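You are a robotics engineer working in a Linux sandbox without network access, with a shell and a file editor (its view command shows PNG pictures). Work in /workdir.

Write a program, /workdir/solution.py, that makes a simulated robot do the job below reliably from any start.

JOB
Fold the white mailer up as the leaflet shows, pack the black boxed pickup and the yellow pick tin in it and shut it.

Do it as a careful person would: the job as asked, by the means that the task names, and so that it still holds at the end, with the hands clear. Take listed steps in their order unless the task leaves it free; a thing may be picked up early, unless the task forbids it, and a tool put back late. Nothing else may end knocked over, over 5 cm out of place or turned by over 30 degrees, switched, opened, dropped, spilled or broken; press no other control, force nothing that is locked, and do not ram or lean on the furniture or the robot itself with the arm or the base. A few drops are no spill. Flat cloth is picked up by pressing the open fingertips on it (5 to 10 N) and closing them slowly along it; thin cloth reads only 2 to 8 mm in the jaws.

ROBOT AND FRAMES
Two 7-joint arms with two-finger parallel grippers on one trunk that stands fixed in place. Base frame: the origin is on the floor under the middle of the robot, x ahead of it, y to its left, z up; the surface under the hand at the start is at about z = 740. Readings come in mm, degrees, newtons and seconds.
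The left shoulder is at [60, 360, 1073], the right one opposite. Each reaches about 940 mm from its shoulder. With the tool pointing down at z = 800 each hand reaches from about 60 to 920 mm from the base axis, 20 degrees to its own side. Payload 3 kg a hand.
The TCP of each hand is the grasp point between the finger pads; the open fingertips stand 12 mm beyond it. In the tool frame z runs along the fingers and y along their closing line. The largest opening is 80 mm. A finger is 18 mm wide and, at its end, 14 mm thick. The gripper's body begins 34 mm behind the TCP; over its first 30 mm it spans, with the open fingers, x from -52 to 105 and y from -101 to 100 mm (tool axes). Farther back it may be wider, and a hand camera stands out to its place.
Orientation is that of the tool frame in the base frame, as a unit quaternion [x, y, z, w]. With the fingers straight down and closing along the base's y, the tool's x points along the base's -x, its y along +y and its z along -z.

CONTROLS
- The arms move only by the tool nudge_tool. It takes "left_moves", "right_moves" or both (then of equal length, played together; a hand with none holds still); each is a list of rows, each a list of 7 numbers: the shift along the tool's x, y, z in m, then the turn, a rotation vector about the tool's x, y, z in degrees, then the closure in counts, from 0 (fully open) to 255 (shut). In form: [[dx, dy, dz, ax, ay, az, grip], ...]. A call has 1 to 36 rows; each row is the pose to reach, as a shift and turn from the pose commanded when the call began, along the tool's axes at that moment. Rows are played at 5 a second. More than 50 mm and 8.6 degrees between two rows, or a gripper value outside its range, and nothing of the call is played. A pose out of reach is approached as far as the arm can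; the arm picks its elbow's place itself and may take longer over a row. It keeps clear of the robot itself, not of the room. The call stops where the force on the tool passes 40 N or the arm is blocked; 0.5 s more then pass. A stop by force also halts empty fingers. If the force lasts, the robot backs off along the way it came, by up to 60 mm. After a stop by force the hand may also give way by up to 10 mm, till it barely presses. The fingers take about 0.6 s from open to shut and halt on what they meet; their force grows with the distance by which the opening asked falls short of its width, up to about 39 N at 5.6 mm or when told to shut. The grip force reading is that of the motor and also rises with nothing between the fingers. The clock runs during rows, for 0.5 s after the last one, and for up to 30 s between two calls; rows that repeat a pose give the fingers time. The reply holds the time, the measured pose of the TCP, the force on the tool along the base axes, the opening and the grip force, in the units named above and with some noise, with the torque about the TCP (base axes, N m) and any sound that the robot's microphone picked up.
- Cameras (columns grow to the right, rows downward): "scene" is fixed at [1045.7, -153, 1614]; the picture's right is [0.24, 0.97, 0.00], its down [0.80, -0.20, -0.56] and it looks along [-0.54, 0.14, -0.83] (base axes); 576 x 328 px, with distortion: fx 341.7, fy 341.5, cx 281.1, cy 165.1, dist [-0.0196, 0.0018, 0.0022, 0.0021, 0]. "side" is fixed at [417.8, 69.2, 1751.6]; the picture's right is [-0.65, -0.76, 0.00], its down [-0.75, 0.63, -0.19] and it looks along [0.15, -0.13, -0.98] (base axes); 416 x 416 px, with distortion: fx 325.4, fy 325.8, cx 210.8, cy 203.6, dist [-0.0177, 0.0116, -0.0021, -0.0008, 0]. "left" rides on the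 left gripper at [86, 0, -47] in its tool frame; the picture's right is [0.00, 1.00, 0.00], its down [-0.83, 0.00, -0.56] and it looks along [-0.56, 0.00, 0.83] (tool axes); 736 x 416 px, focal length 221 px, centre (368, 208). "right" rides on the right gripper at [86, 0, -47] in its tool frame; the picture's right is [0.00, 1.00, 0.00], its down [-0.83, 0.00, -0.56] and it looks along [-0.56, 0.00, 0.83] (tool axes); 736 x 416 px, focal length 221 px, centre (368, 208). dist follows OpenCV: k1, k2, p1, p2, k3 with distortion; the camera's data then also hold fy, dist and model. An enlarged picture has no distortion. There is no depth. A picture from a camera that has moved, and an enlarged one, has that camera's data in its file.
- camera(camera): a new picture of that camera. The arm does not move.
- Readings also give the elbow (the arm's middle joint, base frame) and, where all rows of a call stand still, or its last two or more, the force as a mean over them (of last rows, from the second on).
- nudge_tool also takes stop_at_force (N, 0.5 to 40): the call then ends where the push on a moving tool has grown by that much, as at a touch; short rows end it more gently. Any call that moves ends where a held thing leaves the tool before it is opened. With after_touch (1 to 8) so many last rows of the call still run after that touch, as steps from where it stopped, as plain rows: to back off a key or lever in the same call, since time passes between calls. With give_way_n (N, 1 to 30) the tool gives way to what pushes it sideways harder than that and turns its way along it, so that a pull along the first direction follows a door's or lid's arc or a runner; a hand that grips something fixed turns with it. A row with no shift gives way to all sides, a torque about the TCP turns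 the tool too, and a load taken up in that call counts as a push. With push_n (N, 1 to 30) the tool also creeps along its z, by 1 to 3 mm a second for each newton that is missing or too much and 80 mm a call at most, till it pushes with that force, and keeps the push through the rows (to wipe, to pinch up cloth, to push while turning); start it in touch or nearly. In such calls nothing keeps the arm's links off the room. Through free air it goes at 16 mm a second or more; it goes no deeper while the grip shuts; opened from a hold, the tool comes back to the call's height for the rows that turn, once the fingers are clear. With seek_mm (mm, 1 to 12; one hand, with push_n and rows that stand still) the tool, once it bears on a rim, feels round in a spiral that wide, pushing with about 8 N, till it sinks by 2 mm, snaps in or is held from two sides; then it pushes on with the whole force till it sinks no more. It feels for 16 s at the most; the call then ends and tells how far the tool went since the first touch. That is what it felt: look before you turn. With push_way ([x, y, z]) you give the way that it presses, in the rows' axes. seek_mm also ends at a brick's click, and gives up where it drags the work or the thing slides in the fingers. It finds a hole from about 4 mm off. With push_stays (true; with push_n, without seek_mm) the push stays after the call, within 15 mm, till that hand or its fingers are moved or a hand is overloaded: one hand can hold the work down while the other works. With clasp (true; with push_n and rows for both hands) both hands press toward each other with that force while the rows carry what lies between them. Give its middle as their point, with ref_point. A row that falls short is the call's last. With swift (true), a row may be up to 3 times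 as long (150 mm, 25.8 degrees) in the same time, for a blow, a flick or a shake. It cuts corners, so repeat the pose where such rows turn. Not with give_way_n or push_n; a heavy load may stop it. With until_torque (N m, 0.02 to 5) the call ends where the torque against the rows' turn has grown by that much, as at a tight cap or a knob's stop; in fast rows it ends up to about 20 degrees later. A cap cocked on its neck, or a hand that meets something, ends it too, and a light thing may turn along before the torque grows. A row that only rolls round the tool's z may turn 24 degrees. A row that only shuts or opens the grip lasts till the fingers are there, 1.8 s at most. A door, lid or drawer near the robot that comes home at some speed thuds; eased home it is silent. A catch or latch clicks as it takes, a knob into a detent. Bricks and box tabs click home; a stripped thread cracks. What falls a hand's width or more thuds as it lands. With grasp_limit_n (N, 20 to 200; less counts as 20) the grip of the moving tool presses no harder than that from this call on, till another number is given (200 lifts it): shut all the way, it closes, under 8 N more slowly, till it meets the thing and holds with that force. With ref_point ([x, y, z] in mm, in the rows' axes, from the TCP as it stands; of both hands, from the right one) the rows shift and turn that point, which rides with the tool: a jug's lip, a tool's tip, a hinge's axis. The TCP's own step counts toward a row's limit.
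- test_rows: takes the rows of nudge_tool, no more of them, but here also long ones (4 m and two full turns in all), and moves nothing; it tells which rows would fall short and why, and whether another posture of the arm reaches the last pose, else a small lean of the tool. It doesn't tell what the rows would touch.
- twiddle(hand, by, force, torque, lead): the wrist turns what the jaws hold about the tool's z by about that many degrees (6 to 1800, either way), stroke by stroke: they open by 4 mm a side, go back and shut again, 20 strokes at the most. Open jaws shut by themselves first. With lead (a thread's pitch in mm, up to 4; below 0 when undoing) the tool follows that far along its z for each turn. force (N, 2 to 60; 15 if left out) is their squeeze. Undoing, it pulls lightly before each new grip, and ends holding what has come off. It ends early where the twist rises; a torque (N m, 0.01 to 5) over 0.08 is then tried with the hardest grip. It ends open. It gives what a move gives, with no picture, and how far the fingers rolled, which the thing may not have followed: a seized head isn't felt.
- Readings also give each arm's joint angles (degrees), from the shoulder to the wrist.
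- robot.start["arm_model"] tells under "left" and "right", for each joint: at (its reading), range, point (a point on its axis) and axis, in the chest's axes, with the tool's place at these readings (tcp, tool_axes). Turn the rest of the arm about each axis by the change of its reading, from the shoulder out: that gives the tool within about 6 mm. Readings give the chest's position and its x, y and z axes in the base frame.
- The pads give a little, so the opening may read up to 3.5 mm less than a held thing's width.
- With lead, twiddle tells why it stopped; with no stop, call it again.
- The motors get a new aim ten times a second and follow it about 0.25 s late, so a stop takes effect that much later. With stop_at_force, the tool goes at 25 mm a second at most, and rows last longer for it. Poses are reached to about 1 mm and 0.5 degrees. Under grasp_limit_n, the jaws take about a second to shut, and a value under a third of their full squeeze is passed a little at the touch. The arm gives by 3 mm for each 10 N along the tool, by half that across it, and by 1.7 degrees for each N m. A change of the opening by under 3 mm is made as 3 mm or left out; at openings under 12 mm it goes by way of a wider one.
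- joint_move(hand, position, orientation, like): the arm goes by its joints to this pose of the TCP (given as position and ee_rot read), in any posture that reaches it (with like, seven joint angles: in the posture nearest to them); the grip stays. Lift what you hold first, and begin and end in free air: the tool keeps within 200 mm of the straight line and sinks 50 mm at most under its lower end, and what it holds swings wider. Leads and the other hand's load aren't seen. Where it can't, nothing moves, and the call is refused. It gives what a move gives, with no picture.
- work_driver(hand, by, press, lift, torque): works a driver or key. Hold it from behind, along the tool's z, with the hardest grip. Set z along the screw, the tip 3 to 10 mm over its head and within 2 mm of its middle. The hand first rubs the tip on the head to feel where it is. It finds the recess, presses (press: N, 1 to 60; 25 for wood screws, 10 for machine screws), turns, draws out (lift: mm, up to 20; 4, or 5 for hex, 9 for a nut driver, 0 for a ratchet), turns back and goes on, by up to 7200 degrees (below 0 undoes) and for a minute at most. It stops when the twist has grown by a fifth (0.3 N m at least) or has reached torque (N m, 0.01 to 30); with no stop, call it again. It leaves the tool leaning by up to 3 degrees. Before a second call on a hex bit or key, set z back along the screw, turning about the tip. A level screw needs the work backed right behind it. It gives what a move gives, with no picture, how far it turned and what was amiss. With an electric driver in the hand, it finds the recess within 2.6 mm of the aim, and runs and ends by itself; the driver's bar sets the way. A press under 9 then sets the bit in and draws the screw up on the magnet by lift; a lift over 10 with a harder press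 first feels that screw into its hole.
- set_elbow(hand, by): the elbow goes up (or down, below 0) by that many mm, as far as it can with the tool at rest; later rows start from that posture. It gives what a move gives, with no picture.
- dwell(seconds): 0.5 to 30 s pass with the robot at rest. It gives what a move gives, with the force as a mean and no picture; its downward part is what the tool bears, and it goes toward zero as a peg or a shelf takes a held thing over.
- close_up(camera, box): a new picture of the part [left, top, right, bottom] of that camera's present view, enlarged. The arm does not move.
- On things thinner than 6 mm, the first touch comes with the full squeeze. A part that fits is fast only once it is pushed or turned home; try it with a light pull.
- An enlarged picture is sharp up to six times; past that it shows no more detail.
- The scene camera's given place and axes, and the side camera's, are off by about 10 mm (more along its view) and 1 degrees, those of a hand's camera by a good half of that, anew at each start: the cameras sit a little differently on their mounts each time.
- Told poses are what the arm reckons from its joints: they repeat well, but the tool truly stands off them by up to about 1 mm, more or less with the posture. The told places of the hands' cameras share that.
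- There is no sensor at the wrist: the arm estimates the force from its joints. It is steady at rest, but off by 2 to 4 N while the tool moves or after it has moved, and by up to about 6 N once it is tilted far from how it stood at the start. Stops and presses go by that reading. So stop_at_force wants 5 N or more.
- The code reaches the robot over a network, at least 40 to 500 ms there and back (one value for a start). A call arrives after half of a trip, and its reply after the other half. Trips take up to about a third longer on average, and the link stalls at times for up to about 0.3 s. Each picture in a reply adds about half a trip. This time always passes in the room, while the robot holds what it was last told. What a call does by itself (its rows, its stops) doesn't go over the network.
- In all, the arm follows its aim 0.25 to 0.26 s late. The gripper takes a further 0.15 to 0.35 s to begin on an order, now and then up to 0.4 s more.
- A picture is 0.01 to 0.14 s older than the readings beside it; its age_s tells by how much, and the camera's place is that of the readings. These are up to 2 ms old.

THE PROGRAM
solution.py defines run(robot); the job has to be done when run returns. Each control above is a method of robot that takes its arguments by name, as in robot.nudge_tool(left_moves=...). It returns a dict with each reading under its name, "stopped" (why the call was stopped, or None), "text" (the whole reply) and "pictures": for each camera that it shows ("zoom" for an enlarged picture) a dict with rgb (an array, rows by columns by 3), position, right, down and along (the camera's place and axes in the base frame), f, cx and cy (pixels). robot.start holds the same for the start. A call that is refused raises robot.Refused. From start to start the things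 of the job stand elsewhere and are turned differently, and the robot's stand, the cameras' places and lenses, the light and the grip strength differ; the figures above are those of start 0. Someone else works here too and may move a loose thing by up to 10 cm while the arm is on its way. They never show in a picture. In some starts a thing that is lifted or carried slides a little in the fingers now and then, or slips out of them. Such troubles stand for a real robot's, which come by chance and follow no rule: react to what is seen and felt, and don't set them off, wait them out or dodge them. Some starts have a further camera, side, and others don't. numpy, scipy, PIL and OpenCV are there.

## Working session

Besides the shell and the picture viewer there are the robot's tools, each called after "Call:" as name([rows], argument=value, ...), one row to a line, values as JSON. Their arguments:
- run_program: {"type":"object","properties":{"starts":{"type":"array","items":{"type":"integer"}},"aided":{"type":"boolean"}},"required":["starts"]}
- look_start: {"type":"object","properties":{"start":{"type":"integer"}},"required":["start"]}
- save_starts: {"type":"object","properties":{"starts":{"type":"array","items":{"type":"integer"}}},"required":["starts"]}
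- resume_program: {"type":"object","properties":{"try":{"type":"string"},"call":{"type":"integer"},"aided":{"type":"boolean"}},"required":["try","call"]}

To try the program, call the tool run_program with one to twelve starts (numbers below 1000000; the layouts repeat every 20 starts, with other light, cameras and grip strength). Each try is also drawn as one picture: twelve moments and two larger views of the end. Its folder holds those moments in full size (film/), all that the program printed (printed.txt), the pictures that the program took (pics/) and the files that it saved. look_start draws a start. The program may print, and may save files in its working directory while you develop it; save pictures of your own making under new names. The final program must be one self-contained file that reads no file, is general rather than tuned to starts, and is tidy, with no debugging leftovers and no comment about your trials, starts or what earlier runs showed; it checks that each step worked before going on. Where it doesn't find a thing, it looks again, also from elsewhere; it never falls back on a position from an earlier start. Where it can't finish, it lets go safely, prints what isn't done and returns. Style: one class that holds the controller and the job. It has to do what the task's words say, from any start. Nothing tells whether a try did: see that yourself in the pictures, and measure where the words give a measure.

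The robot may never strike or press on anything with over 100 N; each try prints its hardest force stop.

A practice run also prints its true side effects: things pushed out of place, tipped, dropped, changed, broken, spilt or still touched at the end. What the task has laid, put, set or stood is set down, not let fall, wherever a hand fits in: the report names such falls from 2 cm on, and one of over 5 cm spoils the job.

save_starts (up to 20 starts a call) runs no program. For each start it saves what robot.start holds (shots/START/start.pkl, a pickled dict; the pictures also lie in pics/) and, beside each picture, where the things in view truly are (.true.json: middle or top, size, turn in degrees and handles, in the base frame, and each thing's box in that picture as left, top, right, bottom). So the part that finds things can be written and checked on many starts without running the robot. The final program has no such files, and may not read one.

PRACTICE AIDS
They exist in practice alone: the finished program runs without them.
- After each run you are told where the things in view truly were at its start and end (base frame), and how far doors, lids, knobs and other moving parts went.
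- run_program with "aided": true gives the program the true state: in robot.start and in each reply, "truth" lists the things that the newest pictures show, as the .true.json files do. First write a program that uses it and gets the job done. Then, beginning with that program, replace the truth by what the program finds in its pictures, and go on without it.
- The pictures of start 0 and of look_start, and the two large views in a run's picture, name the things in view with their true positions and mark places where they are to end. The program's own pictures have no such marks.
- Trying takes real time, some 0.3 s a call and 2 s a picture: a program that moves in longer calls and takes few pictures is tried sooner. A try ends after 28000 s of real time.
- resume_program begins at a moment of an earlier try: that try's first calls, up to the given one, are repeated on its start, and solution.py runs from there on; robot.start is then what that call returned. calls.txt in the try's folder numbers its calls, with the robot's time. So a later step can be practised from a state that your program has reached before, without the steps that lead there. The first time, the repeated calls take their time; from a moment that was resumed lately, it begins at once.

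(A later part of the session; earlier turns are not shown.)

```bash
cd /workdir && cat src/c_control.py
```

```text
class MailerPacker:
    """The controller and the job."""

    def __init__(self, robot):
        self.robot = robot
        self.reading = dict(robot.start)
        self.clicks = 0
        self.sent = {hand: self.pose(hand) for hand in HANDS}
        self.parked = set(HANDS)
        self.pinching = set()
        self.carrying = set()
        self.entered = {}  # hand: the posture in which it began its work
        self.shunned = []  # such postures from which the work was out of reach
        self.mount = {hand: np.zeros(6) for hand in HANDS}
        self.origin, self.yaw = vec(480, 0, TABLE), -90  # the box frame; at first only the middle of the search
        self.angles = dict.fromkeys(HINGES, 0.0)
        self.support = 1  # the share of the mailer's outline that the last look confirmed
        self.near, self.far = 0, 2000  # the stretch of x that is known to be free table
        self.berth = None  # where the mailer was put to be worked on
        self.items = {}  # name: (position, yaw) of what lies on the table
        self.obstacle = None  # an item that kept a hand from its work
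        self.tabs = dict.fromkeys(HANDS, 0)
        self.delivered, self.packed = set(), set()

    # ------------------------------------------------------------ readings and frames

    def call(self, control, **arguments):
        try:
            reply = getattr(self.robot, control)(**arguments)
        except self.robot.Refused as refusal:
            raise RuntimeError(f"{control} was refused: {refusal}") from refusal
        self.reading.update(reply)
        self.clicks += sum(line.count("click") for line in reply["text"].splitlines() if "heard" in line)
        return reply

    def wait(self, seconds):
        self.call("dwell", seconds=seconds)

    def pose(self, hand):
        return (np.array(self.reading[hand + "_position"], float),
                Rotation.from_quat(self.reading[hand + "_ee_rot"]).as_matrix(),
                float(np.clip(self.reading[hand + "_width"], 0, 80)))

    def joints(self, hand):
        return np.array(self.reading[hand + "_joint angles"], float)

    def lift_force(self, hand):
        return self.reading[hand + "_force"][2]

    @property
    def axes(self):
        return turn(UP, self.yaw)

    def at(self, point, rotation, opening, contact=TIP):
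        """The pose that puts a point of the tool on a point of the box frame."""
        rotation = self.axes @ rotation
        return self.origin + self.axes @ point - rotation @ contact, rotation, opening

    def where(self, hand, contact=TIP):
        """Where a point of the tool is in the box frame."""
        position, rotation, _ = self.pose(hand)
        return (position + rotation @ contact - self.origin) @ self.axes

    # ------------------------------------------------------------ moves

    def rows(self, ways, step, turn_step):
        """Cut the hands' ways into rows that slow down where a hand sinks toward the table."""
        rows = {hand: [] for hand in ways}
        last = {hand: self.sent[hand] for hand in ways}
        for poses in zip(*ways.values()):
            goal = dict(zip(ways, poses))
            cuts = max((fractions(last[hand], goal[hand], step, turn_step) for hand in ways), key=len)
            for hand in ways:
                high, low = (hand_height(*pose[:2], goal[hand][2]) for pose in (last[hand], goal[hand]))
                if low < 60 and high - low > 6:
                    longest, cuts = cuts[0], [0]
                    while cuts[-1] < 1:
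                        sink = max(6, 0.4 * (high + (low - high) * cuts[-1] - 20))
                        cuts.append(min(1, cuts[-1] + min(longest, sink / (high - low))))
                    cuts = cuts[1:]
            for hand in ways:
                rows[hand] += [(*pose, goal[hand][2]) for pose in blend(last[hand], goal[hand], cuts)]
            last = goal
        return rows

    def check_rows(self, rows, pressing):
        """Refuse rows that would drive a hand into the table or into the other hand."""
        for hand, poses in rows.items():
            floor = -14 if pressing else min(0.5, hand_height(*self.sent[hand]) - 3)
            if min(hand_height(*pose) for pose in poses) < floor:
                raise RuntimeError("the move would hit the table")
            others = rows.get(OTHER[hand], [self.sent[OTHER[hand]]] * len(poses))
            least = min(-3, hand_gap(self.sent[hand], self.sent[OTHER[hand]]) - 1)
            if min(hand_gap(a, b) for a, b in zip(poses[::-2], others[::-2])) < least:
                raise RuntimeError("the hands would meet")

    def move(self, ways, step=45, turn_step=8, tolerant=False, **options):
        """Move one or both hands through poses.  Tells whether they got through without a stop.

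        A stop that was not asked for is an error, unless the move is tolerant.
        """
        rows = self.rows(ways, step, turn_step)
        self.check_rows(rows, step <= 3)
        lead, done, restarts = next(iter(rows.values())), 0, 0
        while done < len(lead):
            count, moves = min(36, len(lead) - done), {}
            for hand, poses in rows.items():
                position, rotation, _ = self.sent[hand]
                moves[hand] = [[*(p - position) @ rotation / 1000, *rotvec(rotation.T @ r), 255 * (1 - opening / 80)]
                               for p, r, opening in poses[done:done + count]]
                count = next((i for i, row in enumerate(moves[hand]) if np.linalg.norm(row[3:6]) > 150), count)
            reply = self.call("nudge_tool", **options,
                              **{hand + "_moves": np.array(moves[hand][:count]).tolist() for hand in rows})
            stop = reply["stopped"]
            if "out of reach" in reply["text"]:
                stop = stop or "a pose was out of reach"
                self.shunned += [self.entered[hand] for hand in rows if hand in self.entered]
            if stop and "in row" in stop:
                count = int(np.clip(int(stop.split("in row")[1].split()[0].strip(":,")), 1, count))
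            for hand, poses in rows.items():
                reached = poses[done + count - 1]
                self.sent[hand] = (*self.pose(hand)[:2], reached[2]) if stop else reached
            if not stop:
                done += count
            elif "left the tool" in stop and restarts < 4:
                done, restarts = done + count - 1, restarts + 1
            elif tolerant or ("stop_at_force" in options and "as much as was asked" in stop):
                return False
            else:
                raise RuntimeError(stop)
        return True

    def go(self, hand, poses, **options):
        return self.move({hand: poses}, **options)

    def touch(self, hand, pose, force):
        """Creep toward a pose until the hand meets something."""
        self.go(hand, [pose], step=1.4, stop_at_force=force)

    def rise(self, hand, height, step=5):
        position, rotation, opening = self.sent[hand]
        self.go(hand, [(position + height * UP, rotation, opening)] * 3, step=step, tolerant=True)
        self.sent[hand] = (*self.pose(hand)[:2], opening)

    def bear_down(self, hand, force):
        """Press down, and keep pressing while the other hand works."""
        _, rotation, opening = self.sent[hand]
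        reply = self.call("nudge_tool", push_n=force, push_stays=True, push_way=(-UP @ rotation).tolist(),
                          **{hand + "_moves": [[0] * 6 + [255 * (1 - opening / 80)]] * 3})
        self.sent[hand] = (*self.pose(hand)[:2], opening)
        if reply["stopped"]:
            raise RuntimeError(reply["stopped"])

    def sweep_gap(self, hand, start, end):
        """How much nearer to things than at its ends a hand comes on the straight way between two postures."""
        card, boxes = card_points(self.angles, self.origin, self.axes), hand_boxes(80)
        gaps = [min(box_distance(boxes, (card - p) @ r), hand_height(p, r, 80) - 20, self.leaflet_gap(p, r) + 30)
                for p, r, *_ in (arm_frames(hand, joints) for joints in np.linspace(start, end, 13))]
        return min(gaps) - min(50, gaps[0], gaps[-1])

    def swing_arm(self, hand, position, rotation, joints, detours=2):
        """Go by the joints to a pose in free air; by way of a higher pose where the way is tight or refused."""
        reply, start = None, self.joints(hand)
        if not detours or self.sweep_gap(hand, start, joints) > -5:
            try:
                reply = self.call("joint_move", hand=hand, position=position.tolist(), like=joints.tolist(),
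                                  orientation=Rotation.from_matrix(rotation).as_quat().tolist())
            except RuntimeError:
                if not detours:
                    raise
        if reply is None:
            halfway, middle = (start + joints) / 2, (self.sent[hand][0] + position) / 2
            middle = vec(max(middle[0], 450), middle[1], max(middle[2] + 40, TABLE + 300))
            lowest, attitude = arm_frames(hand, halfway)[:2]
            for point in np.linspace(lowest, middle, 6):
                halfway = track(hand, halfway, point, attitude)
            self.swing_arm(hand, middle, attitude, halfway, detours - 1)
            return self.swing_arm(hand, position, rotation, joints, detours - 1)
        if reply["stopped"]:
            position, rotation, _ = self.pose(hand)
        self.sent[hand] = (position, rotation, self.sent[hand][2])
        if reply["stopped"]:
            raise RuntimeError(reply["stopped"])

    # ------------------------------------------------------------ ways through free air

    def item_points(self, names=(PICKUP, TIN)):
        points = [item_outline(name) @ turn(UP, yaw).T + position + ITEM_SIZE[name][2] * UP
                  for name, (position, yaw) in self.items.items() if name in names]
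        return np.vstack(points + [np.zeros((0, 3))])

    def items_met(self, poses):
        return [name for name in self.items
                if min(box_distance(hand_boxes(o), (self.item_points([name]) - p) @ r) for p, r, o in poses) < 4]

    def ease(self, hand, poses):
        """Above 0 where an arm goes through poses with room to spare."""
        slacks = [] if self.items_met(poses) else [course[1] for course in courses(hand, poses)]
        return min(3 * (max(slacks, default=-np.inf) - 8), 15 - max(cramp(hand, pose[0]) for pose in poses))

    def leaflet_gap(self, position, rotation):
        """The hand's gap to the leaflet's stand, which leans away from the end of the free table."""
        points = hand_points(80) @ rotation.T + position
        return (self.far + 0.6 * (points[:, 2] - TABLE) - points[:, 0]).min()

    def station(self, hand, rotation):
        """A place beside the work where a hand can turn freely."""
        x = min(max(self.origin[0] + 150, 570), 620, self.far - 60)
        return vec(x, self.origin[1] - 300 * SIDE[hand], TABLE + 108 - hand_height(TABLE * UP, rotation, 80))

    def route(self, hand, joints, opening, away, reversible=False):
        """The clearest way from a posture to the station: (want of clearance, waypoints, last posture).

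        It begins with the shift `away`.  A reversible way also brings the arm back to that posture.
        """
        start, rotation = arm_frames(hand, joints)[:2]
        station, first, side = self.station(hand, rotation), start + self.axes @ away, SIDE[hand]
        card = card_points(self.angles, self.origin, self.axes)
        things, boxes = np.vstack([card[card[:, 2] > TABLE + 8], self.item_points()]), hand_boxes(opening)
        other = arm_shape(OTHER[hand], self.joints(OTHER[hand]))
        other_pose = (*other[:2], self.sent[OTHER[hand]][2])
        detours = [vec(0, 0), vec(0, -120 * side), vec(max(0, station[0] - first[0]), 0)]
        detours += [self.axes @ vec(u * side, v) for u, v in ((130, 45), (120, 0), (80, -80), (200, 0), (300, 0))]
        best = (np.inf,)
        for height in (90, 45, 150, 230, 300):
            for detour in detours:
                raised = vec(*first[:2], max(first[2], TABLE + height))
                way = [first, raised, raised + detour, vec(*station[:2], max(raised[2], station[2])), station]
                path = [p for a, b in zip([start] + way, way)
                        for p in np.linspace(a, b, int(np.linalg.norm(b - a) / 30) + 2)[1:]]
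                posture, want = joints, 0
                for position in path:
                    before, posture = posture, track(hand, posture, position, rotation)
                    out = min(1, np.linalg.norm(position - start) / 60)
                    gap = box_distance(boxes, (things - position) @ rotation)
                    spare = min(hand_gap((position, rotation, opening), other_pose) - 10 * out,
                                forearm_gap(arm_shape(hand, posture), other) - 30,
                                2 * (joint_slack(posture) - 4), 20 - np.abs(posture - before).max(),
                                0.5 * (max(cramp(hand, start), 40) + 2 - cramp(hand, position)),
                                gap + 3 * min(gap + 1, 0) - 8 * out + 2,
                                self.leaflet_gap(position, rotation) + 15 * (1 - out))
                    want = max(want, -out * spare)
                    if want >= best[0]:
                        break
                else:
                    for error in (-1.5, 1.5) * reversible:
                        back = posture + error * np.array([1, 0, -1, 0, 0, 0, 0])
                        for position in path[::-1] + [start]:
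                            back = track(hand, back, position, rotation)
                        want = max(want, np.abs(back - joints).max() - 8)
                    best = min(best, (want, way, posture), key=lambda option: option[0])
                if best[0] <= 0.5:
                    return best
        return best

    def enter(self, ways, away=vec(0, 0), partner=()):
        """Bring a hand to the first pose of the best of some ways, each (hand, poses); tells which.

        The arm's posture is chosen to suit the rest of the way, and to leave room
        for the other hand on the ways in `partner`.
        """
        options, obstacles = [], []
        for index, (hand, poses) in enumerate(ways):
            met = self.items_met(poses)
            obstacles += met
            if met:
                continue
            other = OTHER[hand]
            jobs = [courses(other, job) for job in partner]
            cramped = max(cramp(hand, pose[0]) for pose in poses)
            for course in courses(hand, poses):
                _, slack, swivel, shapes = course
                if jobs:
                    merit = min(max([course_merit(c, shapes[-1]) for c in job], default=-99) for job in jobs)
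                    merit += 0.3 * min(3 * (slack - 4), 45) - 0.1 * abs(swivel - 20)
                else:
                    merit = course_merit(course, arm_shape(other, self.joints(other)))
                merit -= 0.8 * cramped + 0.01 * abs(poses[0][0][1] + 200 * SIDE[hand])
                merit -= 40 * sum(np.abs(course[0] - joints).max() < 15 for joints in self.shunned)
                options.append((merit, index, course[0]))
        if not options:
            self.obstacle = obstacles[0] if obstacles else None
            raise RuntimeError("no arm gets there")
        best = (-np.inf,)
        for merit, index, joints in sorted(options, key=lambda option: -option[0])[:6]:
            if merit > best[0]:
                hand, poses = ways[index]
                want, way, posture = self.route(hand, joints, poses[0][2], away, reversible=True)
                best = max(best, (merit - 3 * want, index, joints, way, posture), key=lambda option: option[0])
        _, index, joints, way, posture = best
        hand, poses = ways[index]
        self.entered[hand] = joints
        _, rotation, opening = poses[0]
        self.swing_arm(hand, way[-1], rotation, posture)
        self.parked.discard(hand)
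        self.go(hand, [(position, rotation, opening) for position in way[-2::-1]] + poses[:1])
        return index

    def park(self, hand, away=vec(0, 0), tolerant=False):
        _, rotation, opening = self.sent[hand]
        way = self.route(hand, self.joints(hand), opening, away)[1]
        self.go(hand, [(position, rotation, opening) for position in way], tolerant=tolerant)
        if hand_height(*self.pose(hand)) < 60:
            raise RuntimeError(f"the {hand} hand does not get away from the table")
        self.parked.add(hand)

    def release(self, hand):
        """Open the jaws a little from what they carry."""
        position, rotation, opening = self.pose(hand)
        self.go(hand, [(position, rotation, min(80, opening + 8))] * 5, grasp_limit_n=200, tolerant=True)
        self.carrying.discard(hand)

    def free_hands(self):
        """Let go of whatever is held and take both hands to their stations, the holding one last."""
        for hand in sorted(set(HANDS) - self.parked, key=lambda h: (h in self.pinching, -self.pose(h)[0][2])):
            position, rotation, opening = self.pose(hand)
            gripping = opening > 1.5 and self.reading[hand + "_grip_force"] > 5
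            if hand in self.carrying:
                if gripping:
                    lowest = position - (hand_height(position, rotation, opening) - 8) * UP
                    self.go(hand, [(lowest, rotation, 0)], step=2.5, stop_at_force=6, tolerant=True)
                self.release(hand)
                self.rise(hand, 30)
            elif hand in self.pinching:
                forward = position - LID_DODGE * self.axes[:, 1]
                self.go(hand, [(position, rotation, 72)] * 5, tolerant=True)
                self.go(hand, [(forward + w * UP, rotation, 72) for w in (12, 45, 45)], step=10, tolerant=True)
            elif gripping:
                self.go(hand, [(position + 4 * UP, rotation, min(80, opening + 12))] * 5, step=3, tolerant=True)
                self.rise(hand, 20)
            else:
                self.rise(hand, 14)
            try:
                self.park(hand, vec(0, -45 * (hand in self.pinching and self.angles[f"{hand} lid wing"] > 45)))
            except RuntimeError:
                self.rise(hand, max(20, TABLE + 250 - self.pose(hand)[0][2]), 20)
                self.park(hand, tolerant=True)
            self.pinching.discard(hand)
```

```bash
cd /workdir && sed -n 1,380p src/e_job.py
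```

```text
    # ------------------------------------------------------------ holding and sliding the card

    def hold_flat(self, hand, point, x_axis, opening, force, partner):
        """Pin flat card to the table with both fingertips."""
        pose = partial(self.at, rotation=downward(x_axis), opening=opening)
        self.enter([(hand, [pose(point + (CARD + 10) * UP)])], partner=partner)
        self.touch(hand, pose(point + (CARD - 3) * UP), 6)
        self.bear_down(hand, force)

    def hold_flap(self, hand, partner):
        """Pin the flat side flap on the hand's own side."""
        self.hold_flat(hand, vec(188 * SIDE[hand], 0), vec(SIDE[hand], 0), 68, 14.5, [partner])

    def pinch_front_wall(self, hand, offset, partner):
        """Pinch the standing front wall upright, `offset` from its middle."""
        side, lean_out = SIDE[hand], -54 - 40 * cos(self.angles["front wall"])

        def pose(v, w, opening=72):
            return self.at(vec(offset * side, v, w), downward(vec(side, 0)), opening)

        way = [pose(lean_out - LID_DODGE, 75), pose(lean_out - LID_DODGE, 48), pose(-55, 36)]
        self.enter([(hand, way)], partner=partner)
        self.pinching.add(hand)
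        self.go(hand, way[1:] + [pose(-55, 36, 36)] * 2, step=10)
        self.go(hand, [pose(-55, 36, 0)] * 6)
        if self.reading[hand + "_width"] > 6:
            raise RuntimeError("the fingers caught more than the front wall")
        self.angles["front wall"] = 89

    def hold_front_wall(self, hand, offset, partner):
        self.pinch_front_wall(hand, offset, [partner])
        self.bear_down(hand, 10)

    def slide_way(self, goal, bend=1):
        """(origin, axes) of the blank on its way to lie square at goal, short of the leaflet."""
        card, way = card_points(self.angles, np.zeros(3), np.eye(3)), []
        for share in np.linspace(0, 1, 7):
            axes = turn(UP, self.yaw + (-90 - self.yaw) * share)
            origin = self.origin + (goal - self.origin) * [share, share ** bend, 0]
            if share:
                origin[0] = min(origin[0], self.far - 6 - (card @ axes[0]).max())
            way.append((origin, axes))
        return way

    def card_gaps(self, way, points):
        """How near the mailer comes to some points, seen from above, at each place of a way."""
        card = card_points(self.angles, np.zeros(3), np.eye(3))[::2, :2]
        return [np.linalg.norm(((points - origin) @ axes)[:, None, :2] - card, axis=2).min(initial=99)
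                for origin, axes in way]

    def plan_slide(self, x):
        """The goal at this x, and the bend of the way there, that avoid the items and keep the tuck flap in reach."""
        items = self.item_points()
        farthest = vec(281 * (self.angles["back wall"] < 45), 30 if self.angles["front wall"] > 10 else -20)

        def merit(plan):
            goal, bend = plan
            gaps = self.card_gaps(self.slide_way(goal, bend)[1:], items)
            beyond_reach = max(0, np.linalg.norm((goal + farthest - SHOULDER["right"])[:2]) - 778)
            return (min(min(gaps) + 30, gaps[-1], 60) - abs(bend - 1) - 4 * beyond_reach
                    - 0.1 * abs(goal[1] + 20) - 0.02 * abs(goal[1] - self.origin[1]))

        return max(((vec(x, y, TABLE), bend) for y in range(-280, 121, 10) for bend in (1, 0.5, 2)), key=merit)

    def trailing_paths(self, hand, spot, way):
        """The paths of a hand that slides the blank by a spot.  The fingertips trail, as upright ones would jam."""
        spot = vec(*spot, CARD)
        heading = unit(np.subtract(*(origin + axes @ spot for origin, axes in way[::-6])) @ way[3][1] + 1e-6)
        x_axes = [vec(0, -1), vec(SIDE[hand], 0), vec(0, 1)] if self.angles["back wall"] < 20 else [vec(0, -1)]
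        paths = [[(origin + axes @ (spot + 8 * UP * (i == 0) - r @ leading_corner(r, -UP)), axes @ r, 0)
                  for i, (origin, axes) in enumerate(way)]
                 for r in (lean(heading, 15) @ downward(x_axis) for x_axis in x_axes)]
        return [path for path in paths if min(self.leaflet_gap(*pose[:2]) for pose in path) > 0]

    def slide(self, way):
        """Slide the blank by the first pair of spots that is easy to reach, or else with the left hand alone."""
        @lru_cache(maxsize=None)
        def ease(hand, spot):
            return max((self.ease(hand, path) for path in self.trailing_paths(hand, spot, way)), default=-np.inf)

        def merit(pair):
            return min(map(ease, HANDS, pair))

        pairs, paths = slide_spots(self.angles["back wall"] < 20), {}
        spots = next((pair for pair in pairs if merit(pair) > 0), None) or max(pairs, key=merit)
        for hand, spot in zip(HANDS, spots if merit(spots) > -90 else [(0, -30)]):
            ways = [(hand, path) for path in self.trailing_paths(hand, spot, way)]
            path = paths[hand] = ways[self.enter(ways)][1]
            self.touch(hand, (path[0][0] - 11 * UP, *path[0][1:]), 6)
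        for index in range(len(way)):
            self.move({hand: [(vec(*path[index][0][:2], self.pose(hand)[0][2] - 2.6), *path[index][1:])]
                       for hand, path in paths.items()}, step=2.8 if index else 1.2, turn_step=3)
        self.origin, self.yaw = way[-1][0], -90
        self.move({hand: [(p + 14 * UP, r, 0)] * 3 for hand, (p, r, _) in self.sent.items()}, step=5)

    def drag(self, way):
        """Slide the mailer by its standing front wall."""
        hand = max(HANDS, key=lambda h: SIDE[h] * self.origin[1])
        self.pinch_front_wall(hand, 20, [])
        position, rotation, _ = self.sent[hand]
        held, attitude = (position - self.origin) @ self.axes, self.axes.T @ rotation
        self.go(hand, [(origin + axes @ held, axes @ attitude, 0) for origin, axes in way], step=6, turn_step=3)
        self.origin, self.yaw = way[-1][0], -90

    def shift(self, way):
        (self.drag if self.angles["front wall"] > 60 else self.slide)(way)

    def bring_to(self, x, tolerance):
        """Lay the mailer square at this x; items that it would run into are set aside first."""
        def work():
            way = self.slide_way(goal, bend)
            for name in list(self.items):
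                if min(self.card_gaps(way[1:], self.item_points([name]))) < 8:
                    self.set_aside(name, way)
            self.shift(way)

        self.berth = None
        goal, bend = self.plan_slide(x)
        self.achieve("the mailer is not in a place to work on it", work, self.look,
                     lambda slack: (abs(self.origin[0] - x) < tolerance * (1 + 2 * slack)
                                    and abs(self.origin[1] - goal[1]) < 12 + 15 * slack
                                    and abs(self.yaw + 90) < 4 + 4 * slack), tries=8)
        self.berth = self.origin

    # ------------------------------------------------------------ folding

    def curl(self, name, behind, angle, press):
        """Raise the edge of a flat end flap, so that a finger can get behind it later.

        One finger presses just behind the crease, the other closes on the flap's
        edge, and the hand tips over by `angle`.
        """
        _, crease, out, outline = PANELS[name]
        length = (np.array(outline) @ out[:2]).max() - crease
        snug = length * cos(self.angles[name]) + behind - 13
        wide, tight = snug + 16, snug - 4.3
        dip = -np.degrees(2.3 / snug)
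        level = dip + 1.7 * press * snug / 2000

        def tipped(way, point, tip, width, opening=None):
            return self.at(point + FINGER * sin(max(0, -tip)) * UP,
                           lean(-out, tip) @ downward(way * cross(UP, out)), opening or width,
                           TIP - vec(0, way * (width / 2 + FINGER)))

        heel = (crease - behind - 10.5) * out + vec(0, -5 * abs(out[0]), CARD)
        options = [(hand, way) for way in (1, -1) for hand in HANDS if way != out[0]]
        hand, way = options[self.enter([(h, [tipped(w, heel + 8 * UP, 0, wide), tipped(w, heel, angle, wide)])
                                        for h, w in options])]
        pose, go = partial(tipped, way), partial(self.go, hand)
        go([pose(heel + 8 * UP, 0, wide)] * 2)
        unloaded = self.lift_force(hand)
        self.touch(hand, pose(heel - 2 * UP, 0, wide), 5)
        heel[2] = self.where(hand, TIP - vec(0, way * (wide / 2 + FINGER)))[2]
        go([pose(heel - UP, 0.8 * dip, wide)] * 2 + [pose(heel - UP, 0.8 * dip, wide, snug)] * 5, step=2)
        heel += 8 * out
        go([pose(heel - 5 * UP, level, snug)] * 3, step=1.5)
        depth = 5 * np.clip(press / max(self.lift_force(hand) - unloaded, 1), 0.8, 2.2) * UP
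        go([pose(heel - depth, level, snug)] * 2 + [pose(heel - depth, level, snug, tight)] * 5, step=1.5)
        heel += 2.1 * out
        go([pose(heel - depth, 2, tight)], turn_step=1.3)
        go([pose(heel - depth, angle, tight)] * 2, turn_step=2.5)
        self.wait(5)
        self.angles[name], ease = 14 + 0.4 * self.angles[name], 0.45 * angle
        go([pose(heel - 3 * UP, ease, tight)], step=2.5, turn_step=3)
        go([pose(heel + 3 * UP, ease, tight)] + [pose(heel + 3 * UP, ease, tight, tight + 10)] * 4
           + [pose(heel + 22 * UP, ease, tight, tight + 10)], step=4, turn_step=3)
        self.park(hand)

    def curl_end(self, name, behind, first, again):
        """Curl a flap until it stays up; first and again are (angle, press) for flat and for bent card."""
        self.achieve(f"the {name} does not rise from the table",
                     lambda: self.curl(name, behind, *(first if self.angles[name] < 8 else again)),
                     partial(self.look, name), lambda slack: self.angles[name] > 16.5 - 4.5 * slack, tries=9)

    def tuck_edge(self, hinge, angle, load):
        """The tuck flap's edge and slope when a push on that edge has swung a hinge to this angle.

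        The creases in between give as springs under the push and under the card's weight.
        """
        chain = ["front wall", "back wall", "lid", "tuck flap"]
        stiffness, lengths = np.array([11.8, 11.8, 10.8, 10]), np.array([108, 59, 104, 53])
        weights, yields_at = np.array([0.2, 0.066, 0.1, 0.032]), 14.4
        rest, k = np.array([0] + [self.angles[name] for name in chain[1:]], float), chain.index(hinge)
        bends, strain = rest.copy(), angle - rest[k]
        bends[k] = angle
        for _ in range(12):
            slopes = np.cumsum(bends)
            joints = np.r_[0, np.cumsum(lengths * np.exp(1j * np.radians(slopes)))]
            middles = (joints[1:] + joints[:-1]).real / 2
            sag = np.array([weights[i:] @ (middles[i:] - joints[i].real) for i in range(4)]) * np.clip(strain, 0, 1)
            levers = (np.conj(joints[-1] - joints[:-1]) * np.exp(1j * np.radians(max(165, slopes[-1] + 75)))).imag
            moments = levers / levers[k] * (stiffness[k] * min(strain, yields_at) * load + sag[k]) - sag
            bends[k + 1:] = (bends + rest + np.clip(moments / stiffness, -9, 14))[k + 1:] / 2
        return vec(0, joints[-1].real - 54, joints[-1].imag + CARD / 2), slopes[-1]

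    def swing_pose(self, hinge, u, angle, load=1, out=0):
        """Shut fingers behind the tuck flap's edge, which swings the blank about the front or back crease."""
        back = hinge == "back wall"
        rotation = downward(vec(0, -1))
        overlap = self.tuck_edge(hinge, self.angles[hinge] * back, 1)[0][2] - 1.8
        edge, slope = self.tuck_edge(hinge, angle, load)
        overlap = interp(slope, [70, 100], [min(overlap, 25), 22])
        push = interp(edge[2], [25, 80, 130], [2.5, 0.5, -0.5] if back else [2.5, 2, 2])
        out *= max(1, self.angles["tuck flap"] / 20)  # a flap that looks steep may lie flatter and reach farther
        point = edge + vec(u, out - push) - overlap * (UP if slope < 90 else vec(0, cos(slope), sin(slope)))
        return self.at(point, rotation, 0, leading_corner(rotation, vec(0, -1)))

    def swing(self, hand, pose, start, end, **options):
        """Follow a swing, slowly while the card leaves the table."""
        angles = [start]
        while angles[-1] != end:
            step = interp(angles[-1], [0, 15, 25], [0.35, 0.8, 2.5])
            angles.append(np.clip(end, angles[-1] - step, angles[-1] + step))
        self.go(hand, [pose(angle, **options) for angle in angles[1:] + [end] * 2])

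    def crease_front_wall(self):
        """Start the front wall's fold: pin the wall and swing the rest of the blank up."""
        pose = partial(self.swing_pose, "front wall", 20)
        way = [pose(0, out=8)] + [pose(angle) for angle in (15, 30, 45)]
        self.hold_flat("left", vec(-22, -69), vec(0, -1), 78, 13, [way])
        self.enter([("right", way)])
        self.go("right", [pose(0)] * 3, step=2)
        self.swing("right", pose, 0, 48)
        self.wait(6)
        self.swing("right", pose, 48, 16, load=0, out=4)
        self.go("right", [pose(14, load=0, out=20)], step=8)
        self.angles["front wall"] = 20
        self.park("right", vec(0, 0, 70))

    def fold_back_wall(self):
        """Swing the back wall over by the tuck flap, then press it far past upright by the lid's root."""
        pose, start = partial(self.swing_pose, "back wall", -30), self.angles["back wall"]
        rotation, set_in = downward(vec(0, -1)), self.angles["lid"]

        def on_lid(wall, distance, lid):
            frame, shift = panel_frames({"back wall": wall, "lid": lid + set_in})["lid"]
            return self.at(frame @ vec(-30, 113 + distance) + shift, rotation, 0, leading_corner(rotation, vec(0, -1)))

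        way = [pose(start, out=8)] + [pose(angle) for angle in np.linspace(start, 140, 5)[1:]]
        self.hold_flap("left", way)
        self.enter([("right", way)])
        self.go("right", [pose(start)] * 3, step=2)
        self.swing("right", pose, start, 138)
        self.go("right", [on_lid(135, 104, 13), on_lid(133, 70, 11), on_lid(135, 13, 5)], step=8)
        self.go("right", [on_lid(142, 13, 6.8)] * 2 + [on_lid(146.5, 13, 7.9)] * 2, step=2)
        self.wait(12)
        self.go("right", [on_lid(135, 13, 5), on_lid(133, 70, 11), on_lid(130, 104, 13)], step=8)
        self.swing("right", pose, 130, 75, load=0, out=3)
        self.angles.update({"back wall": 86, "lid": max(set_in, 4), "left back ear": -10, "right back ear": -10})
        self.park("right", vec(0, 10, 30))

    def front_wall_pose(self, angle, out=0):
        """Shut fingers against the outside of the front wall."""
        overlap = interp(angle, [12, 30, 70, 110, 165], [11, 12, 9, 11, 12])
        tilt = interp(angle, [12, 25, 45, 90, 130], [0, 12, 15, 5, 18])
        frame, shift = panel_frames({"front wall": angle})["front wall"]
        along, rotation = -frame[:, 1], lean(vec(0, -1), tilt) @ downward(vec(1, 0))
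        rise, share = -rotation[:, 2], interp(angle, [15, 60], [0, 1])
        point = frame @ vec(-62, -112.5) + shift - overlap * (rise if angle < 90 - tilt else along)
        point += (out - 2) * unit((1 - share) * along - share * frame[:, 2])
        point += rise * max(0, 2.2 + 2 * FINGER * sin(tilt) - point[2])
        return self.at(point, rotation, 0, leading_corner(downward(vec(1, 0)), vec(0, 1)))

    def fold_front_wall(self):
        pose, start = self.front_wall_pose, self.angles["front wall"]
        way = [pose(start, 7), pose(max(start, 90)), pose(140)]
        self.hold_flap("left", way)
        self.enter([("right", way)])
        self.go("right", [pose(start)] * 2, step=2)
        angles = np.r_[span(start, max(start, 48), 4)[1:], span(max(start, 48), 152, 8), 152, 152]
        self.go("right", [pose(angle) for angle in angles])
        self.wait(12)
        self.go("right", [pose(angle) for angle in span(152, 72, 8)])
        self.angles.update({"front wall": 87, "left front ear": -11, "right front ear": -11})
        self.park("right", vec(0, -10))

    def ear_pose(self, hand, wall, angle, out=0):
        """The inner of the open fingers against the outside of an ear."""
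        side, name, stands = SIDE[hand], f"{hand} {wall} ear", self.angles[f"{wall} wall"]
        if wall == "back":
            frame, shift = panel_frames({"back wall": interp(angle, [0, 30], [stands, 85]), name: angle})[name]
            opening, heading = interp(angle, [0, 40], [80, 50]), interp(angle, [5, 85], [0, 90])
            x_axis = vec(side * cos(heading), -sin(heading))
            rotation = lean(x_axis, interp(angle, [0, 25, 70, 130], [25, 22, 15, 22])) @ downward(x_axis)
            contact = vec(0, np.sign(rotation[:, 1] @ vec(side, 1)) * (opening + FINGER) / 2)
            out += np.abs(frame[:, 2] @ rotation) @ vec(HALF_FINGER, FINGER / 2)
            spot = vec(interp(angle, [0, 10, 85, 145], [128, 128, 119, 123]), interp(angle, [0, 25], [82, 85]))
        else:
            frame, shift = panel_frames({"front wall": stands, name: angle})[name]
            opening, rotation = interp(angle, [40, 120], [20, 44]), downward(vec(0, -1))
            contact = vec(HALF_FINGER * (1 if angle > 90 else -1), -side * rotation[0, 1] * (opening / 2 + FINGER))
            out -= FINGER * sin(min(angle, 0))
            spot = vec(interp(angle, [10, 80, 90, 145], [125, 127, 129, 135]) - 2 * HALF_FINGER * (angle > 90), -82)
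        return self.at(frame @ (spot * [side, 1, 0]) + shift - out * frame[:, 2], rotation, opening, TIP + contact)

    def fold_ear(self, hand, wall):
        name, pose = f"{hand} {wall} ear", partial(self.ear_pose, hand, wall)
        start = self.angles[name] if self.angles[name] > 15 else min(0, self.angles[name])

        def way():
            return [pose(start, 10)] + [pose(angle) for angle in np.linspace(start, 145, 4)[1:]]

        if wall == "back":
            self.hold_flap(OTHER[hand], way())
        else:
            self.hold_front_wall(OTHER[hand], 68, way())
        self.enter([(hand, way())], vec(25 * SIDE[hand], 0))
        self.go(hand, [pose(angle) for angle in [*span(start, 145, 5), 145]], step=5)
        self.wait(8)
        self.go(hand, [pose(angle, 2) for angle in span(145, 75, 11)])
        self.angles[name] = 86
        self.park(hand, vec(12 * SIDE[hand], -25 * (wall == "back")))

    def roll_pose(self, hand, angle, out=0):
        """The inner finger on the end of a side flap that rolls up and over; 255 is the finished wall."""
        side, rotation, widths = SIDE[hand], downward(vec(0, -1)), vec(59.3, 7, 56.4)
        first, *rest = [self.angles[name] for name in side_wall(hand)]

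        def edge_at(a):
            strained = rest + np.array([8, 7]) * np.clip((a - first) / 14, 0, 1)
            slopes = np.cumsum([min(a, 90), *(strained + (90 - strained) * max(a - 90, 0) / 165)])
            return vec(88 + widths @ cos(slopes), ROLL_LINE, CARD / 2 + widths @ sin(slopes)), slopes[-1]

        edge, slope = edge_at(angle)
        overlap = interp(slope, [60, 100, 180, 250], [min(edge_at(first)[0][2] - 1.8, 24), 20, 24, 14])
        point = edge - overlap * (UP if slope < 90 else vec(cos(slope), 0, sin(slope)))
        point += vec(sin(slope), 0, -cos(slope)) * (interp(slope, [60, 90], [0, CARD / 2]) + out * (slope >= 90))
        point[0] += (out - interp(edge[2], [45, 80], [2.3, 0])) * (slope < 90)
        point[0] += FINGER / 2 * interp(slope, [170, 190], [1, -1])
        opening = interp(slope, [47, 147], [12, 80])
        contact = TIP + vec(0, -side * rotation[0, 1] * (opening + FINGER) / 2)
        return self.at(point * [side, 1, 1], rotation, opening, contact), slope

    def over_wall(self, hand, u, w, opening, v=-3):
        return self.at(vec(u * SIDE[hand], v, w), downward(vec(0, -1)), opening)

    def roll_wall(self, hand):
        """Roll a side flap up over the ears and down inside, and latch its tabs."""
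        first, *rest = [self.angles[name] for name in side_wall(hand)]
        if first > 80:
            way = [self.over_wall(hand, 84, w, 30) for w in (75, 23)]
            self.hold_front_wall(OTHER[hand], 68, way)
            self.enter([(hand, way)], vec(60 * SIDE[hand], 0))
            self.go(hand, way[1:], step=8, stop_at_force=15)
        else:
            self.tabs[hand] = 0
            (self.gather_flap if sum(rest) > 105 else self.roll_flap)(hand)
            self.fold_in(hand)
        self.latch_wall(hand)
        self.angles.update({**dict.fromkeys(side_wall(hand), 90), "back wall": 87})
        self.park(hand)

    def roll_flap(self, hand):
        """Roll a side flap by its end, until the jaws are astride the wall."""
        first, over = self.angles[f"{hand} outer wall"], partial(self.over_wall, hand)
        angles = np.r_[span(first, first + 14, 1)[1:], span(first + 14, 255, 3)[1:]]
        stroke = [pose for pose, slope in (self.roll_pose(hand, angle) for angle in angles) if slope < 205]
        start, slope = self.roll_pose(hand, first)
        way = [self.roll_pose(hand, first, 8 if slope < 90 else 14)[0], *stroke[25::20], over(85, 23, 20)]
        self.hold_front_wall(OTHER[hand], 68, way)
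        if slope < 60:
            # On its way the hand's body presses the lid forward, which stands the back wall upright.
            self.enter([(hand, [over(178, 75, 12, 125)] + way)], vec(60 * SIDE[hand], 0))
            self.go(hand, [over(178, 75, 12, v) for v in (72, 72, 95)], step=6)
            self.go(hand, [over(245, 75, 12, 95), over(245, 75, 12, ROLL_LINE), way[0]])
        else:
            self.enter([(hand, way)], vec(0, 0, 25))
        self.go(hand, [start] * 3, step=2)
        self.go(hand, stroke + stroke[-1:])

    def gather_flap(self, hand):
        """Get the jaws astride a side flap that has sprung back up, by pushing it with the outer finger."""
        def pose(outer, w):
            return self.over_wall(hand, outer - 40, w, 80, ROLL_LINE)

        first = self.angles[f"{hand} outer wall"]
        outer, low = max(100 + 60 * cos(first), 118), max(60 * sin(first) - 8, 20)
        way = [pose(outer, low + 50), pose(outer, low), pose(117, 46)]
        self.hold_front_wall(OTHER[hand], 68, way)
        self.enter([(hand, way)], vec(0, 0, 25))
```

```bash
cd /workdir && sed -n 380,700p src/e_job.py
```

```text
        self.enter([(hand, way)], vec(0, 0, 25))
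        self.go(hand, way[1:], step=4)

    def fold_in(self, hand):
        """Stand a side flap upright with the outer finger, then fold its end down with the inner one.

        The end would lock on the ears' top edge if the wall still leant outward.
        """
        self.angles.update(zip(side_wall(hand), (85, 10, 105)))
        u, v, w = self.where(hand)
        stages = [(abs(u), w, 80, v), (77, 54, 56, ROLL_LINE), (77, 59, 28, ROLL_LINE), (77, 59, 28, ROLL_LINE),
                  (79, 36, 28, -5), (85, 23, 32, -3)]
        self.go(hand, [self.over_wall(hand, *stage) for a, b in zip(stages, stages[1:])
                       for stage in np.linspace(a, b, 8)[1:]])

    def latch_wall(self, hand):
        """With the jaws astride the wall, hold its inner side to the ears and press the tabs home with the palm."""
        def press(u, opening, force, count):
            top = self.where(hand)[2]
            if top < 11:
                raise RuntimeError("the side wall is not under the hand")
            self.go(hand, [self.over_wall(hand, u, top - force / 2.5, opening)] * count, step=1.5, tolerant=True)
            self.tabs[hand] = self.clicks

        self.clicks, middle = self.tabs[hand], 85
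        for shift in (9, 12, 7):
            self.go(hand, [self.over_wall(hand, middle, 23, 20)] * 3, step=3, tolerant=True)
            press(middle, 6, 4, 6)
            middle = np.clip(abs(self.where(hand)[0]), 81, 89)
            press(middle, 16, 0, 4)
            press(middle + shift, 16, 0, 2)
            for force in (12, 17, 21, 25, 29):
                if self.clicks < 2:
                    press(middle + shift, 16, force, 3)
            press(middle + shift, 16, 0, 2)
            if self.clicks >= 2:
                break
        press(middle, 22, 0, 4)
        press(middle, 22, 22, 3)
        for _ in range(2):
            if self.lift_force(hand) < 23:
                deeper = self.sent[hand][0] - (26 - self.lift_force(hand)) / 3.3 * UP
                self.go(hand, [(deeper, *self.sent[hand][1:])] * 3, step=1.2, tolerant=True)
        self.go(hand, [self.over_wall(hand, middle, w, 22) for w in (20, 80)], step=10)

    def check_wall(self, hand):
        """Look at a side wall.  It stays upright only with its inner side, which is hard to see, down in the box."""
        self.look(*side_wall(hand)[:1 if self.tabs[hand] >= 2 else 3])
        if self.angles[f"{hand} outer wall"] > 80:
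            self.angles.update(dict.fromkeys(side_wall(hand), 90))

    def wing_pose(self, hand, angle, out=0):
        """Shut fingers, reaching in from the side, against the outside of a lid wing."""
        side, name = SIDE[hand], f"{hand} lid wing"
        rotation = lean(vec(side, 0), 70) @ downward(vec(side, 0))
        lid = self.angles["lid"] + interp(angle, [0, 15, 60, 120], [0, 7, 4, -5])
        frame, shift = panel_frames({"back wall": 89, "lid": lid, name: angle})[name]
        out += np.abs(frame[:, 2] @ rotation) @ vec(HALF_FINGER, FINGER)
        spot = vec(side * interp(angle, [60, 140], [115.4, 121.4]), 168)
        return self.at(frame @ spot + shift - out * frame[:, 2], rotation, 0)

    def fold_wing(self, hand):
        name, pose, away = f"{hand} lid wing", partial(self.wing_pose, hand), vec(40 * SIDE[hand], 0)
        start = self.angles[name] if self.angles[name] > 15 else 0
        way = [pose(start, 10)] + [pose(angle) for angle in np.linspace(start, 142, 4)[1:]]
        self.hold_front_wall(OTHER[hand], 30, way)
        self.enter([(hand, way)], away)
        self.go(hand, [pose(angle) for angle in [*span(start, 142, 5), 142]], step=5)
        self.wait(8)
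        self.go(hand, [pose(angle, 2) for angle in span(142, 70, 11)])
        self.angles[name] = 85
        self.park(hand, away)

    # ------------------------------------------------------------ packing and shutting

    def grasp_ways(self, name):
        """For each way to grip an item that keeps clear of the mailer: the poses over it, on it, and with it lifted."""
        (position, yaw), (_, width, height) = self.items[name], ITEM_SIZE[name]
        card, ways = card_points(self.angles, self.origin, self.axes), []
        card = card[card[:, 2] > TABLE + 8]
        for heading in ([yaw - 90, yaw + 90] if name == PICKUP else [-90, -135, -45, -180, 0, 135, 45, 90]):
            axes = turn(UP, heading)
            ways.append([(position + axes @ (GRIP[name] + w * UP - GRIP_ATTITUDE @ TIP), axes @ GRIP_ATTITUDE, opening)
                         for w, opening in ((65, width + 26), (height - 9, width + 26), (45, 0))])
        return [way for way in ways if min(box_distance(hand_boxes(o), (card - p) @ r) for p, r, o in way) > 8]

    def draw_back(self, name):
        """Move the mailer sideways, away from an item."""
        offset, self.berth = self.origin[1] - self.items[name][0][1], None
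        self.shift(self.slide_way(self.origin + vec(0, np.copysign(max(220 - abs(offset), 40), offset))))

    def holds(self, hand, name):
        return any(-5 < self.reading[hand + "_width"] - size < 4 for size in ITEM_SIZE[name][1:])

    def hand_for(self, name):
        if name not in self.items:
            raise RuntimeError(f"the {name} is not to be seen")
        return "left" if self.items[name][0][1] > self.origin[1] else "right"

    def pick_up(self, hand, name, onward):
        """Lift an item by its upper half, in a posture that suits the poses onward(pose when lifted)."""
        ways = self.grasp_ways(name)
        if not ways:
            self.draw_back(name)
            raise RuntimeError(f"the {name} lay too close to the mailer")
        hover = ways[self.enter([(hand, way + onward(way[-1])) for way in ways])][0]
        self.items.pop(name)
        self.locate_items([self.view(hand)], [name])
        ways = [way for way in (self.grasp_ways(name) if name in self.items else [])
                if len(fractions(hover, way[0], 25, 20)) == 1]
        if not ways:
            raise RuntimeError(f"the {name} has moved")
        hover, grasp, lifted = ways[0]
        self.go(hand, [hover, grasp, grasp], step=10)
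        self.go(hand, [(*grasp[:2], 0)] * 8, grasp_limit_n=20)
        self.items.pop(name)
        self.carrying.add(hand)
        self.carry(hand, name, [self.sent[hand]], [lifted])

    def carry(self, hand, name, *legs):
        for poses in legs:
            self.go(hand, poses, step=25)
            if not self.holds(hand, name):
                raise RuntimeError(f"the {name} is not held well")

    def set_aside(self, name, way=()):
        """Put an item down beside the front or the back of the mailer, clear of a way that the mailer is to go."""
        hand, way = self.hand_for(name), way or [(self.origin, self.axes)]
        position = self.items[name][0]

        def merit(place):
            return (min(*self.card_gaps(way, place[None]), 70) + 10 * min(place[0] - self.near, self.far - place[0], 55)
                    - 2 * cramp(hand, place) + min(np.linalg.norm(place - position), 60))

        def moved(pose):
            return [(pose[0] + goal - position, *pose[1:])]

        goal = max((way[-1][0] + vec(x, -y * SIDE[hand]) for y in (250, 300, 350) for x in (105, -105)), key=merit)
        self.pick_up(hand, name, moved)
        self.carry(hand, name, moved(self.sent[hand]))
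        self.free_hands()
        self.find_items()

    def pack(self, name, place):
        """Lower an item into the box, and let it go with the fingertips at a place."""
        hand = self.hand_for(name)
        if cramp(hand, self.items[name][0]) > 45:
            self.set_aside(name)
            hand = self.hand_for(name)
        pose, (u, v, w) = partial(self.at, rotation=GRIP_ATTITUDE, opening=0), place + GRIP[name]
        onward = [pose(vec(*point)) for point in ((265 * SIDE[hand], -22, 90), (u, -22, 90), (u, v, 85), (u, v, w))]
        beside, front, above, inside = onward
        self.pick_up(hand, name, lambda lifted: onward)
        self.carry(hand, name, [beside])
        if self.go(hand, [front, above], step=25, tolerant=True) and self.holds(hand, name):
            self.go(hand, [inside], step=4, stop_at_force=9)
        u, v, w = self.where(hand)
        if w > 32:
            self.go(hand, [pose(vec(u, v, 85)), pose(vec(u, -22, 90)), beside], step=25)
            raise RuntimeError(f"the {name} does not go into the box")
        self.delivered.add(name)
        self.release(hand)
        self.go(hand, [(p, r, self.sent[hand][2]) for p, r, _ in (above, front)], step=15)
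        self.park(hand)

    def check_packing(self, name):
        """An item is packed if two signs agree: it was let go in the box, it shows inside, it has left the table."""
        self.look()
        signs = (name in self.delivered) + self.lies_inside(name)
        if signs == 1:
            self.find_items()
            signs += name not in self.items
        if signs == 2:
            self.packed.add(name)
        self.delivered.discard(name)
        self.find_items()

    def shut_pose(self, way, point, tilt, opening, finger):
        """The front (finger 1) or the rear (-1) fingertip on a point, with the hand leaning toward the robot."""
        rotation = downward(vec(way, 0))
        contact = TIP + vec(0, -finger * rotation[1, 1] * opening / 2)
        return self.at(point, lean(vec(0, -1), tilt) @ rotation, opening, contact)

    def lid_spots(self, lid, tuck, distance):
        """The points on the outside of the lid and of the tuck flap at a distance from their crease."""
        frames = panel_frames({"back wall": 90, "lid": lid, "tuck flap": tuck})
        return [frames[name][0] @ vec(0, v) + frames[name][1]
                for name, v in (("lid", 217 - distance), ("tuck flap", 217 + distance))]

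    def shut(self):
        """Fold the tuck flap, hold it to the lid in a wedge, and swing the wedge in behind the front wall."""
        lid, tuck = self.angles["lid"] + self.angles["back wall"] - 90, self.angles["tuck flap"]
        pinched = min(lid + 16, 56)

        def fold(way, stage, up=0):
            edge = self.lid_spots(lid + interp(stage, [0, 0.25], [0, 6]), tuck + stage * (104 - lid - tuck), 53)[1]
            return self.shut_pose(way, edge + vec(0, 7, up - interp(stage, [0.8, 1], [0, 2.5])), 0, 70, 1)

        def wedge(lid_angle, tuck_angle):
            rear, front = self.lid_spots(lid_angle, tuck_angle, 30)
            _, dv, dw = rear - front
            return rear, front, np.degrees(np.arctan2(dw, dv)), np.hypot(dv, dw)

        def close(way, stage, up=0):
            lid_angle = interp(stage, [0, 1, 2, 3, 4, 5, 6], [lid, pinched - 10, pinched - 6, pinched, 66, 69, 90])
            tuck_angle = interp(stage, [0, 1, 2, 3], [max(tuck, 55), 90, 110, 134])
            rear, front, tilt, opening = wedge(lid_angle, tuck_angle)
            if stage < 3:
                _, _, tilt, opening = wedge(pinched, 134)
                return self.shut_pose(way, front + (up + 14 * max(0, cos(lid_angle + tuck_angle - 12))) * UP,
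                                      interp(stage, [0, 3], [-12, tilt]),
                                      interp(stage, [0, 1, 2, 3], [60, 52, 37, opening]), 1)
            stages = [4, 4.5, 5, 6]
            return self.shut_pose(way, rear + up * UP, interp(stage, stages, [tilt, 24, 12, 4]),
                                  interp(stage, stages, [opening, 36, 52, 58]), -1)

        unfolded, options = tuck < 50, [(hand, way) for way in (1, -1) for hand in HANDS]
        ways = [(h, ([fold(w, 0, 8), fold(w, 1)] if unfolded else [close(w, 0, 15)]) + [close(w, s) for s in (3, 4, 6)])
                for h, w in options]
        hand, way = options[self.enter(ways, vec(0, 0, 10))]
        if unfolded:
            self.go(hand, [fold(way, stage) for stage in [*span(0, 1, 0.043), 1, 1]], step=4)
            self.wait(5)
            self.go(hand, [fold(way, stage, 5) for stage in span(1, 0.3, 0.08)] + [close(way, 0, 15)])
        for start, end, step in ((0, 3, 0.085), (3, 3.8, 0.043), (3.8, 4, 0.043), (4, 5, 0.085), (5, 6, 0.085)):
            self.go(hand, [close(way, stage) for stage in [*span(start, end, step), end]], step=4)
            if end < 6 and self.lift_force(hand) > 18:
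                self.go(hand, [close(way, stage) for stage in span(end, 3, 0.07)] + [close(way, 0, 30)], step=4)
                raise RuntimeError("the lid met something")
        self.go(hand, [close(way, 6, -3)] * 2, step=1.5)
        self.wait(8)
        self.go(hand, [close(way, 6, 10), close(way, 6, 70)], step=4)
        self.angles.update({"lid": 90, "tuck flap": 90})
        self.park(hand, vec(0, 0, 30))

    # ------------------------------------------------------------ the job

    def make_room(self):
        """Square up a mailer that has been pushed off its place, and set aside an item that is in the way."""
        obstacle, self.obstacle = self.obstacle, None
        if self.berth is not None and (np.linalg.norm(self.origin - self.berth) > 40 or abs(self.yaw + 90) > 12):
            self.bring_to(self.berth[0], 8)
        elif obstacle in self.items:
            self.set_aside(obstacle)

    def achieve(self, failure, work, check, done, tries=5):
        """Repeat a piece of work until the pictures show its result.

        done(slack) judges the result; slack grows from 0 to 1 as the tries run out.
        """
        for attempt in range(tries):
            if done(max(0, attempt - 1) / (tries - 1)):
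                return
            checks = [check]
            try:
                self.make_room()
                work()
            except RuntimeError as error:
                print(f"Interrupted: {error}")
                checks.append(self.find_items)
            self.free_hands()
            for look in checks:
                look()
        if not done(1):
            raise RuntimeError(failure)

    def fold(self, name, work, least, *hinges):
        self.achieve(f"the {name} is not folded", work, partial(self.look, name, *hinges),
                     lambda slack: self.angles[name] > least * (1 - 0.1 * slack))

    def fold_and_pack(self):
        self.survey()
        # The front wall has to lie on the table to be pinned; barely so where the lid would be out of reach.
        supported = min(self.near + interp(self.near, [420, 445], [100, 74]), self.far - 303)
        self.bring_to(min(max(supported, 465), self.far - 323), 5)
        self.curl_end("tuck flap", 12, (26, 21), (28, 17))
        if self.origin[0] < supported - 6:
            self.bring_to(supported, 3)
        self.fold("front wall", self.crease_front_wall, 13)
        handy = min(max(465, self.near + 68), self.far - 175)
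        self.bring_to(min(handy, self.origin[0]), 8)
        self.fold("back wall", self.fold_back_wall, 78, "lid", "tuck flap")
        self.find_items()
        self.bring_to(handy, 12)
        self.fold("front wall", self.fold_front_wall, 80)
        self.find_items()
        for hand in HANDS:
            self.curl_end(f"{hand} inner wall", 4.5, (31, 19), (28, 17))
        for hand in ("right", "left"):
            for wall in ("back", "front"):
                self.fold(f"{hand} {wall} ear", partial(self.fold_ear, hand, wall), 75)
        self.find_items()
        for hand in HANDS:
            self.achieve(f"the {hand} side wall is not latched", partial(self.roll_wall, hand),
                         partial(self.check_wall, hand),
                         lambda slack: self.angles[f"{hand} outer wall"] > 80 and (self.tabs[hand] >= 2 or slack == 1))
        self.find_items()
        for name, place in ((PICKUP, vec(-28, 3, 21.5)), (TIN, vec(26, -3, 24))):
            self.achieve(f"the {name} is not in the box", partial(self.pack, name, place),
                         partial(self.check_packing, name), lambda slack: name in self.packed, tries=6)
        for hand in HANDS:
            self.fold(f"{hand} lid wing", partial(self.fold_wing, hand), 78)
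        self.berth = None
        self.achieve("the lid is not shut", self.shut, partial(self.look, "lid", "tuck flap"),
                     lambda slack: self.angles["lid"] > 84)

    def run(self):
        try:
            self.fold_and_pack()
        except Exception as error:
            print(f"Not done: {error}; the mailer is not packed and shut.")
            try:
                self.free_hands()
            except RuntimeError as further:
                print(f"The hands are not clear: {further}.")


def run(robot):
    MailerPacker(robot).run()
```

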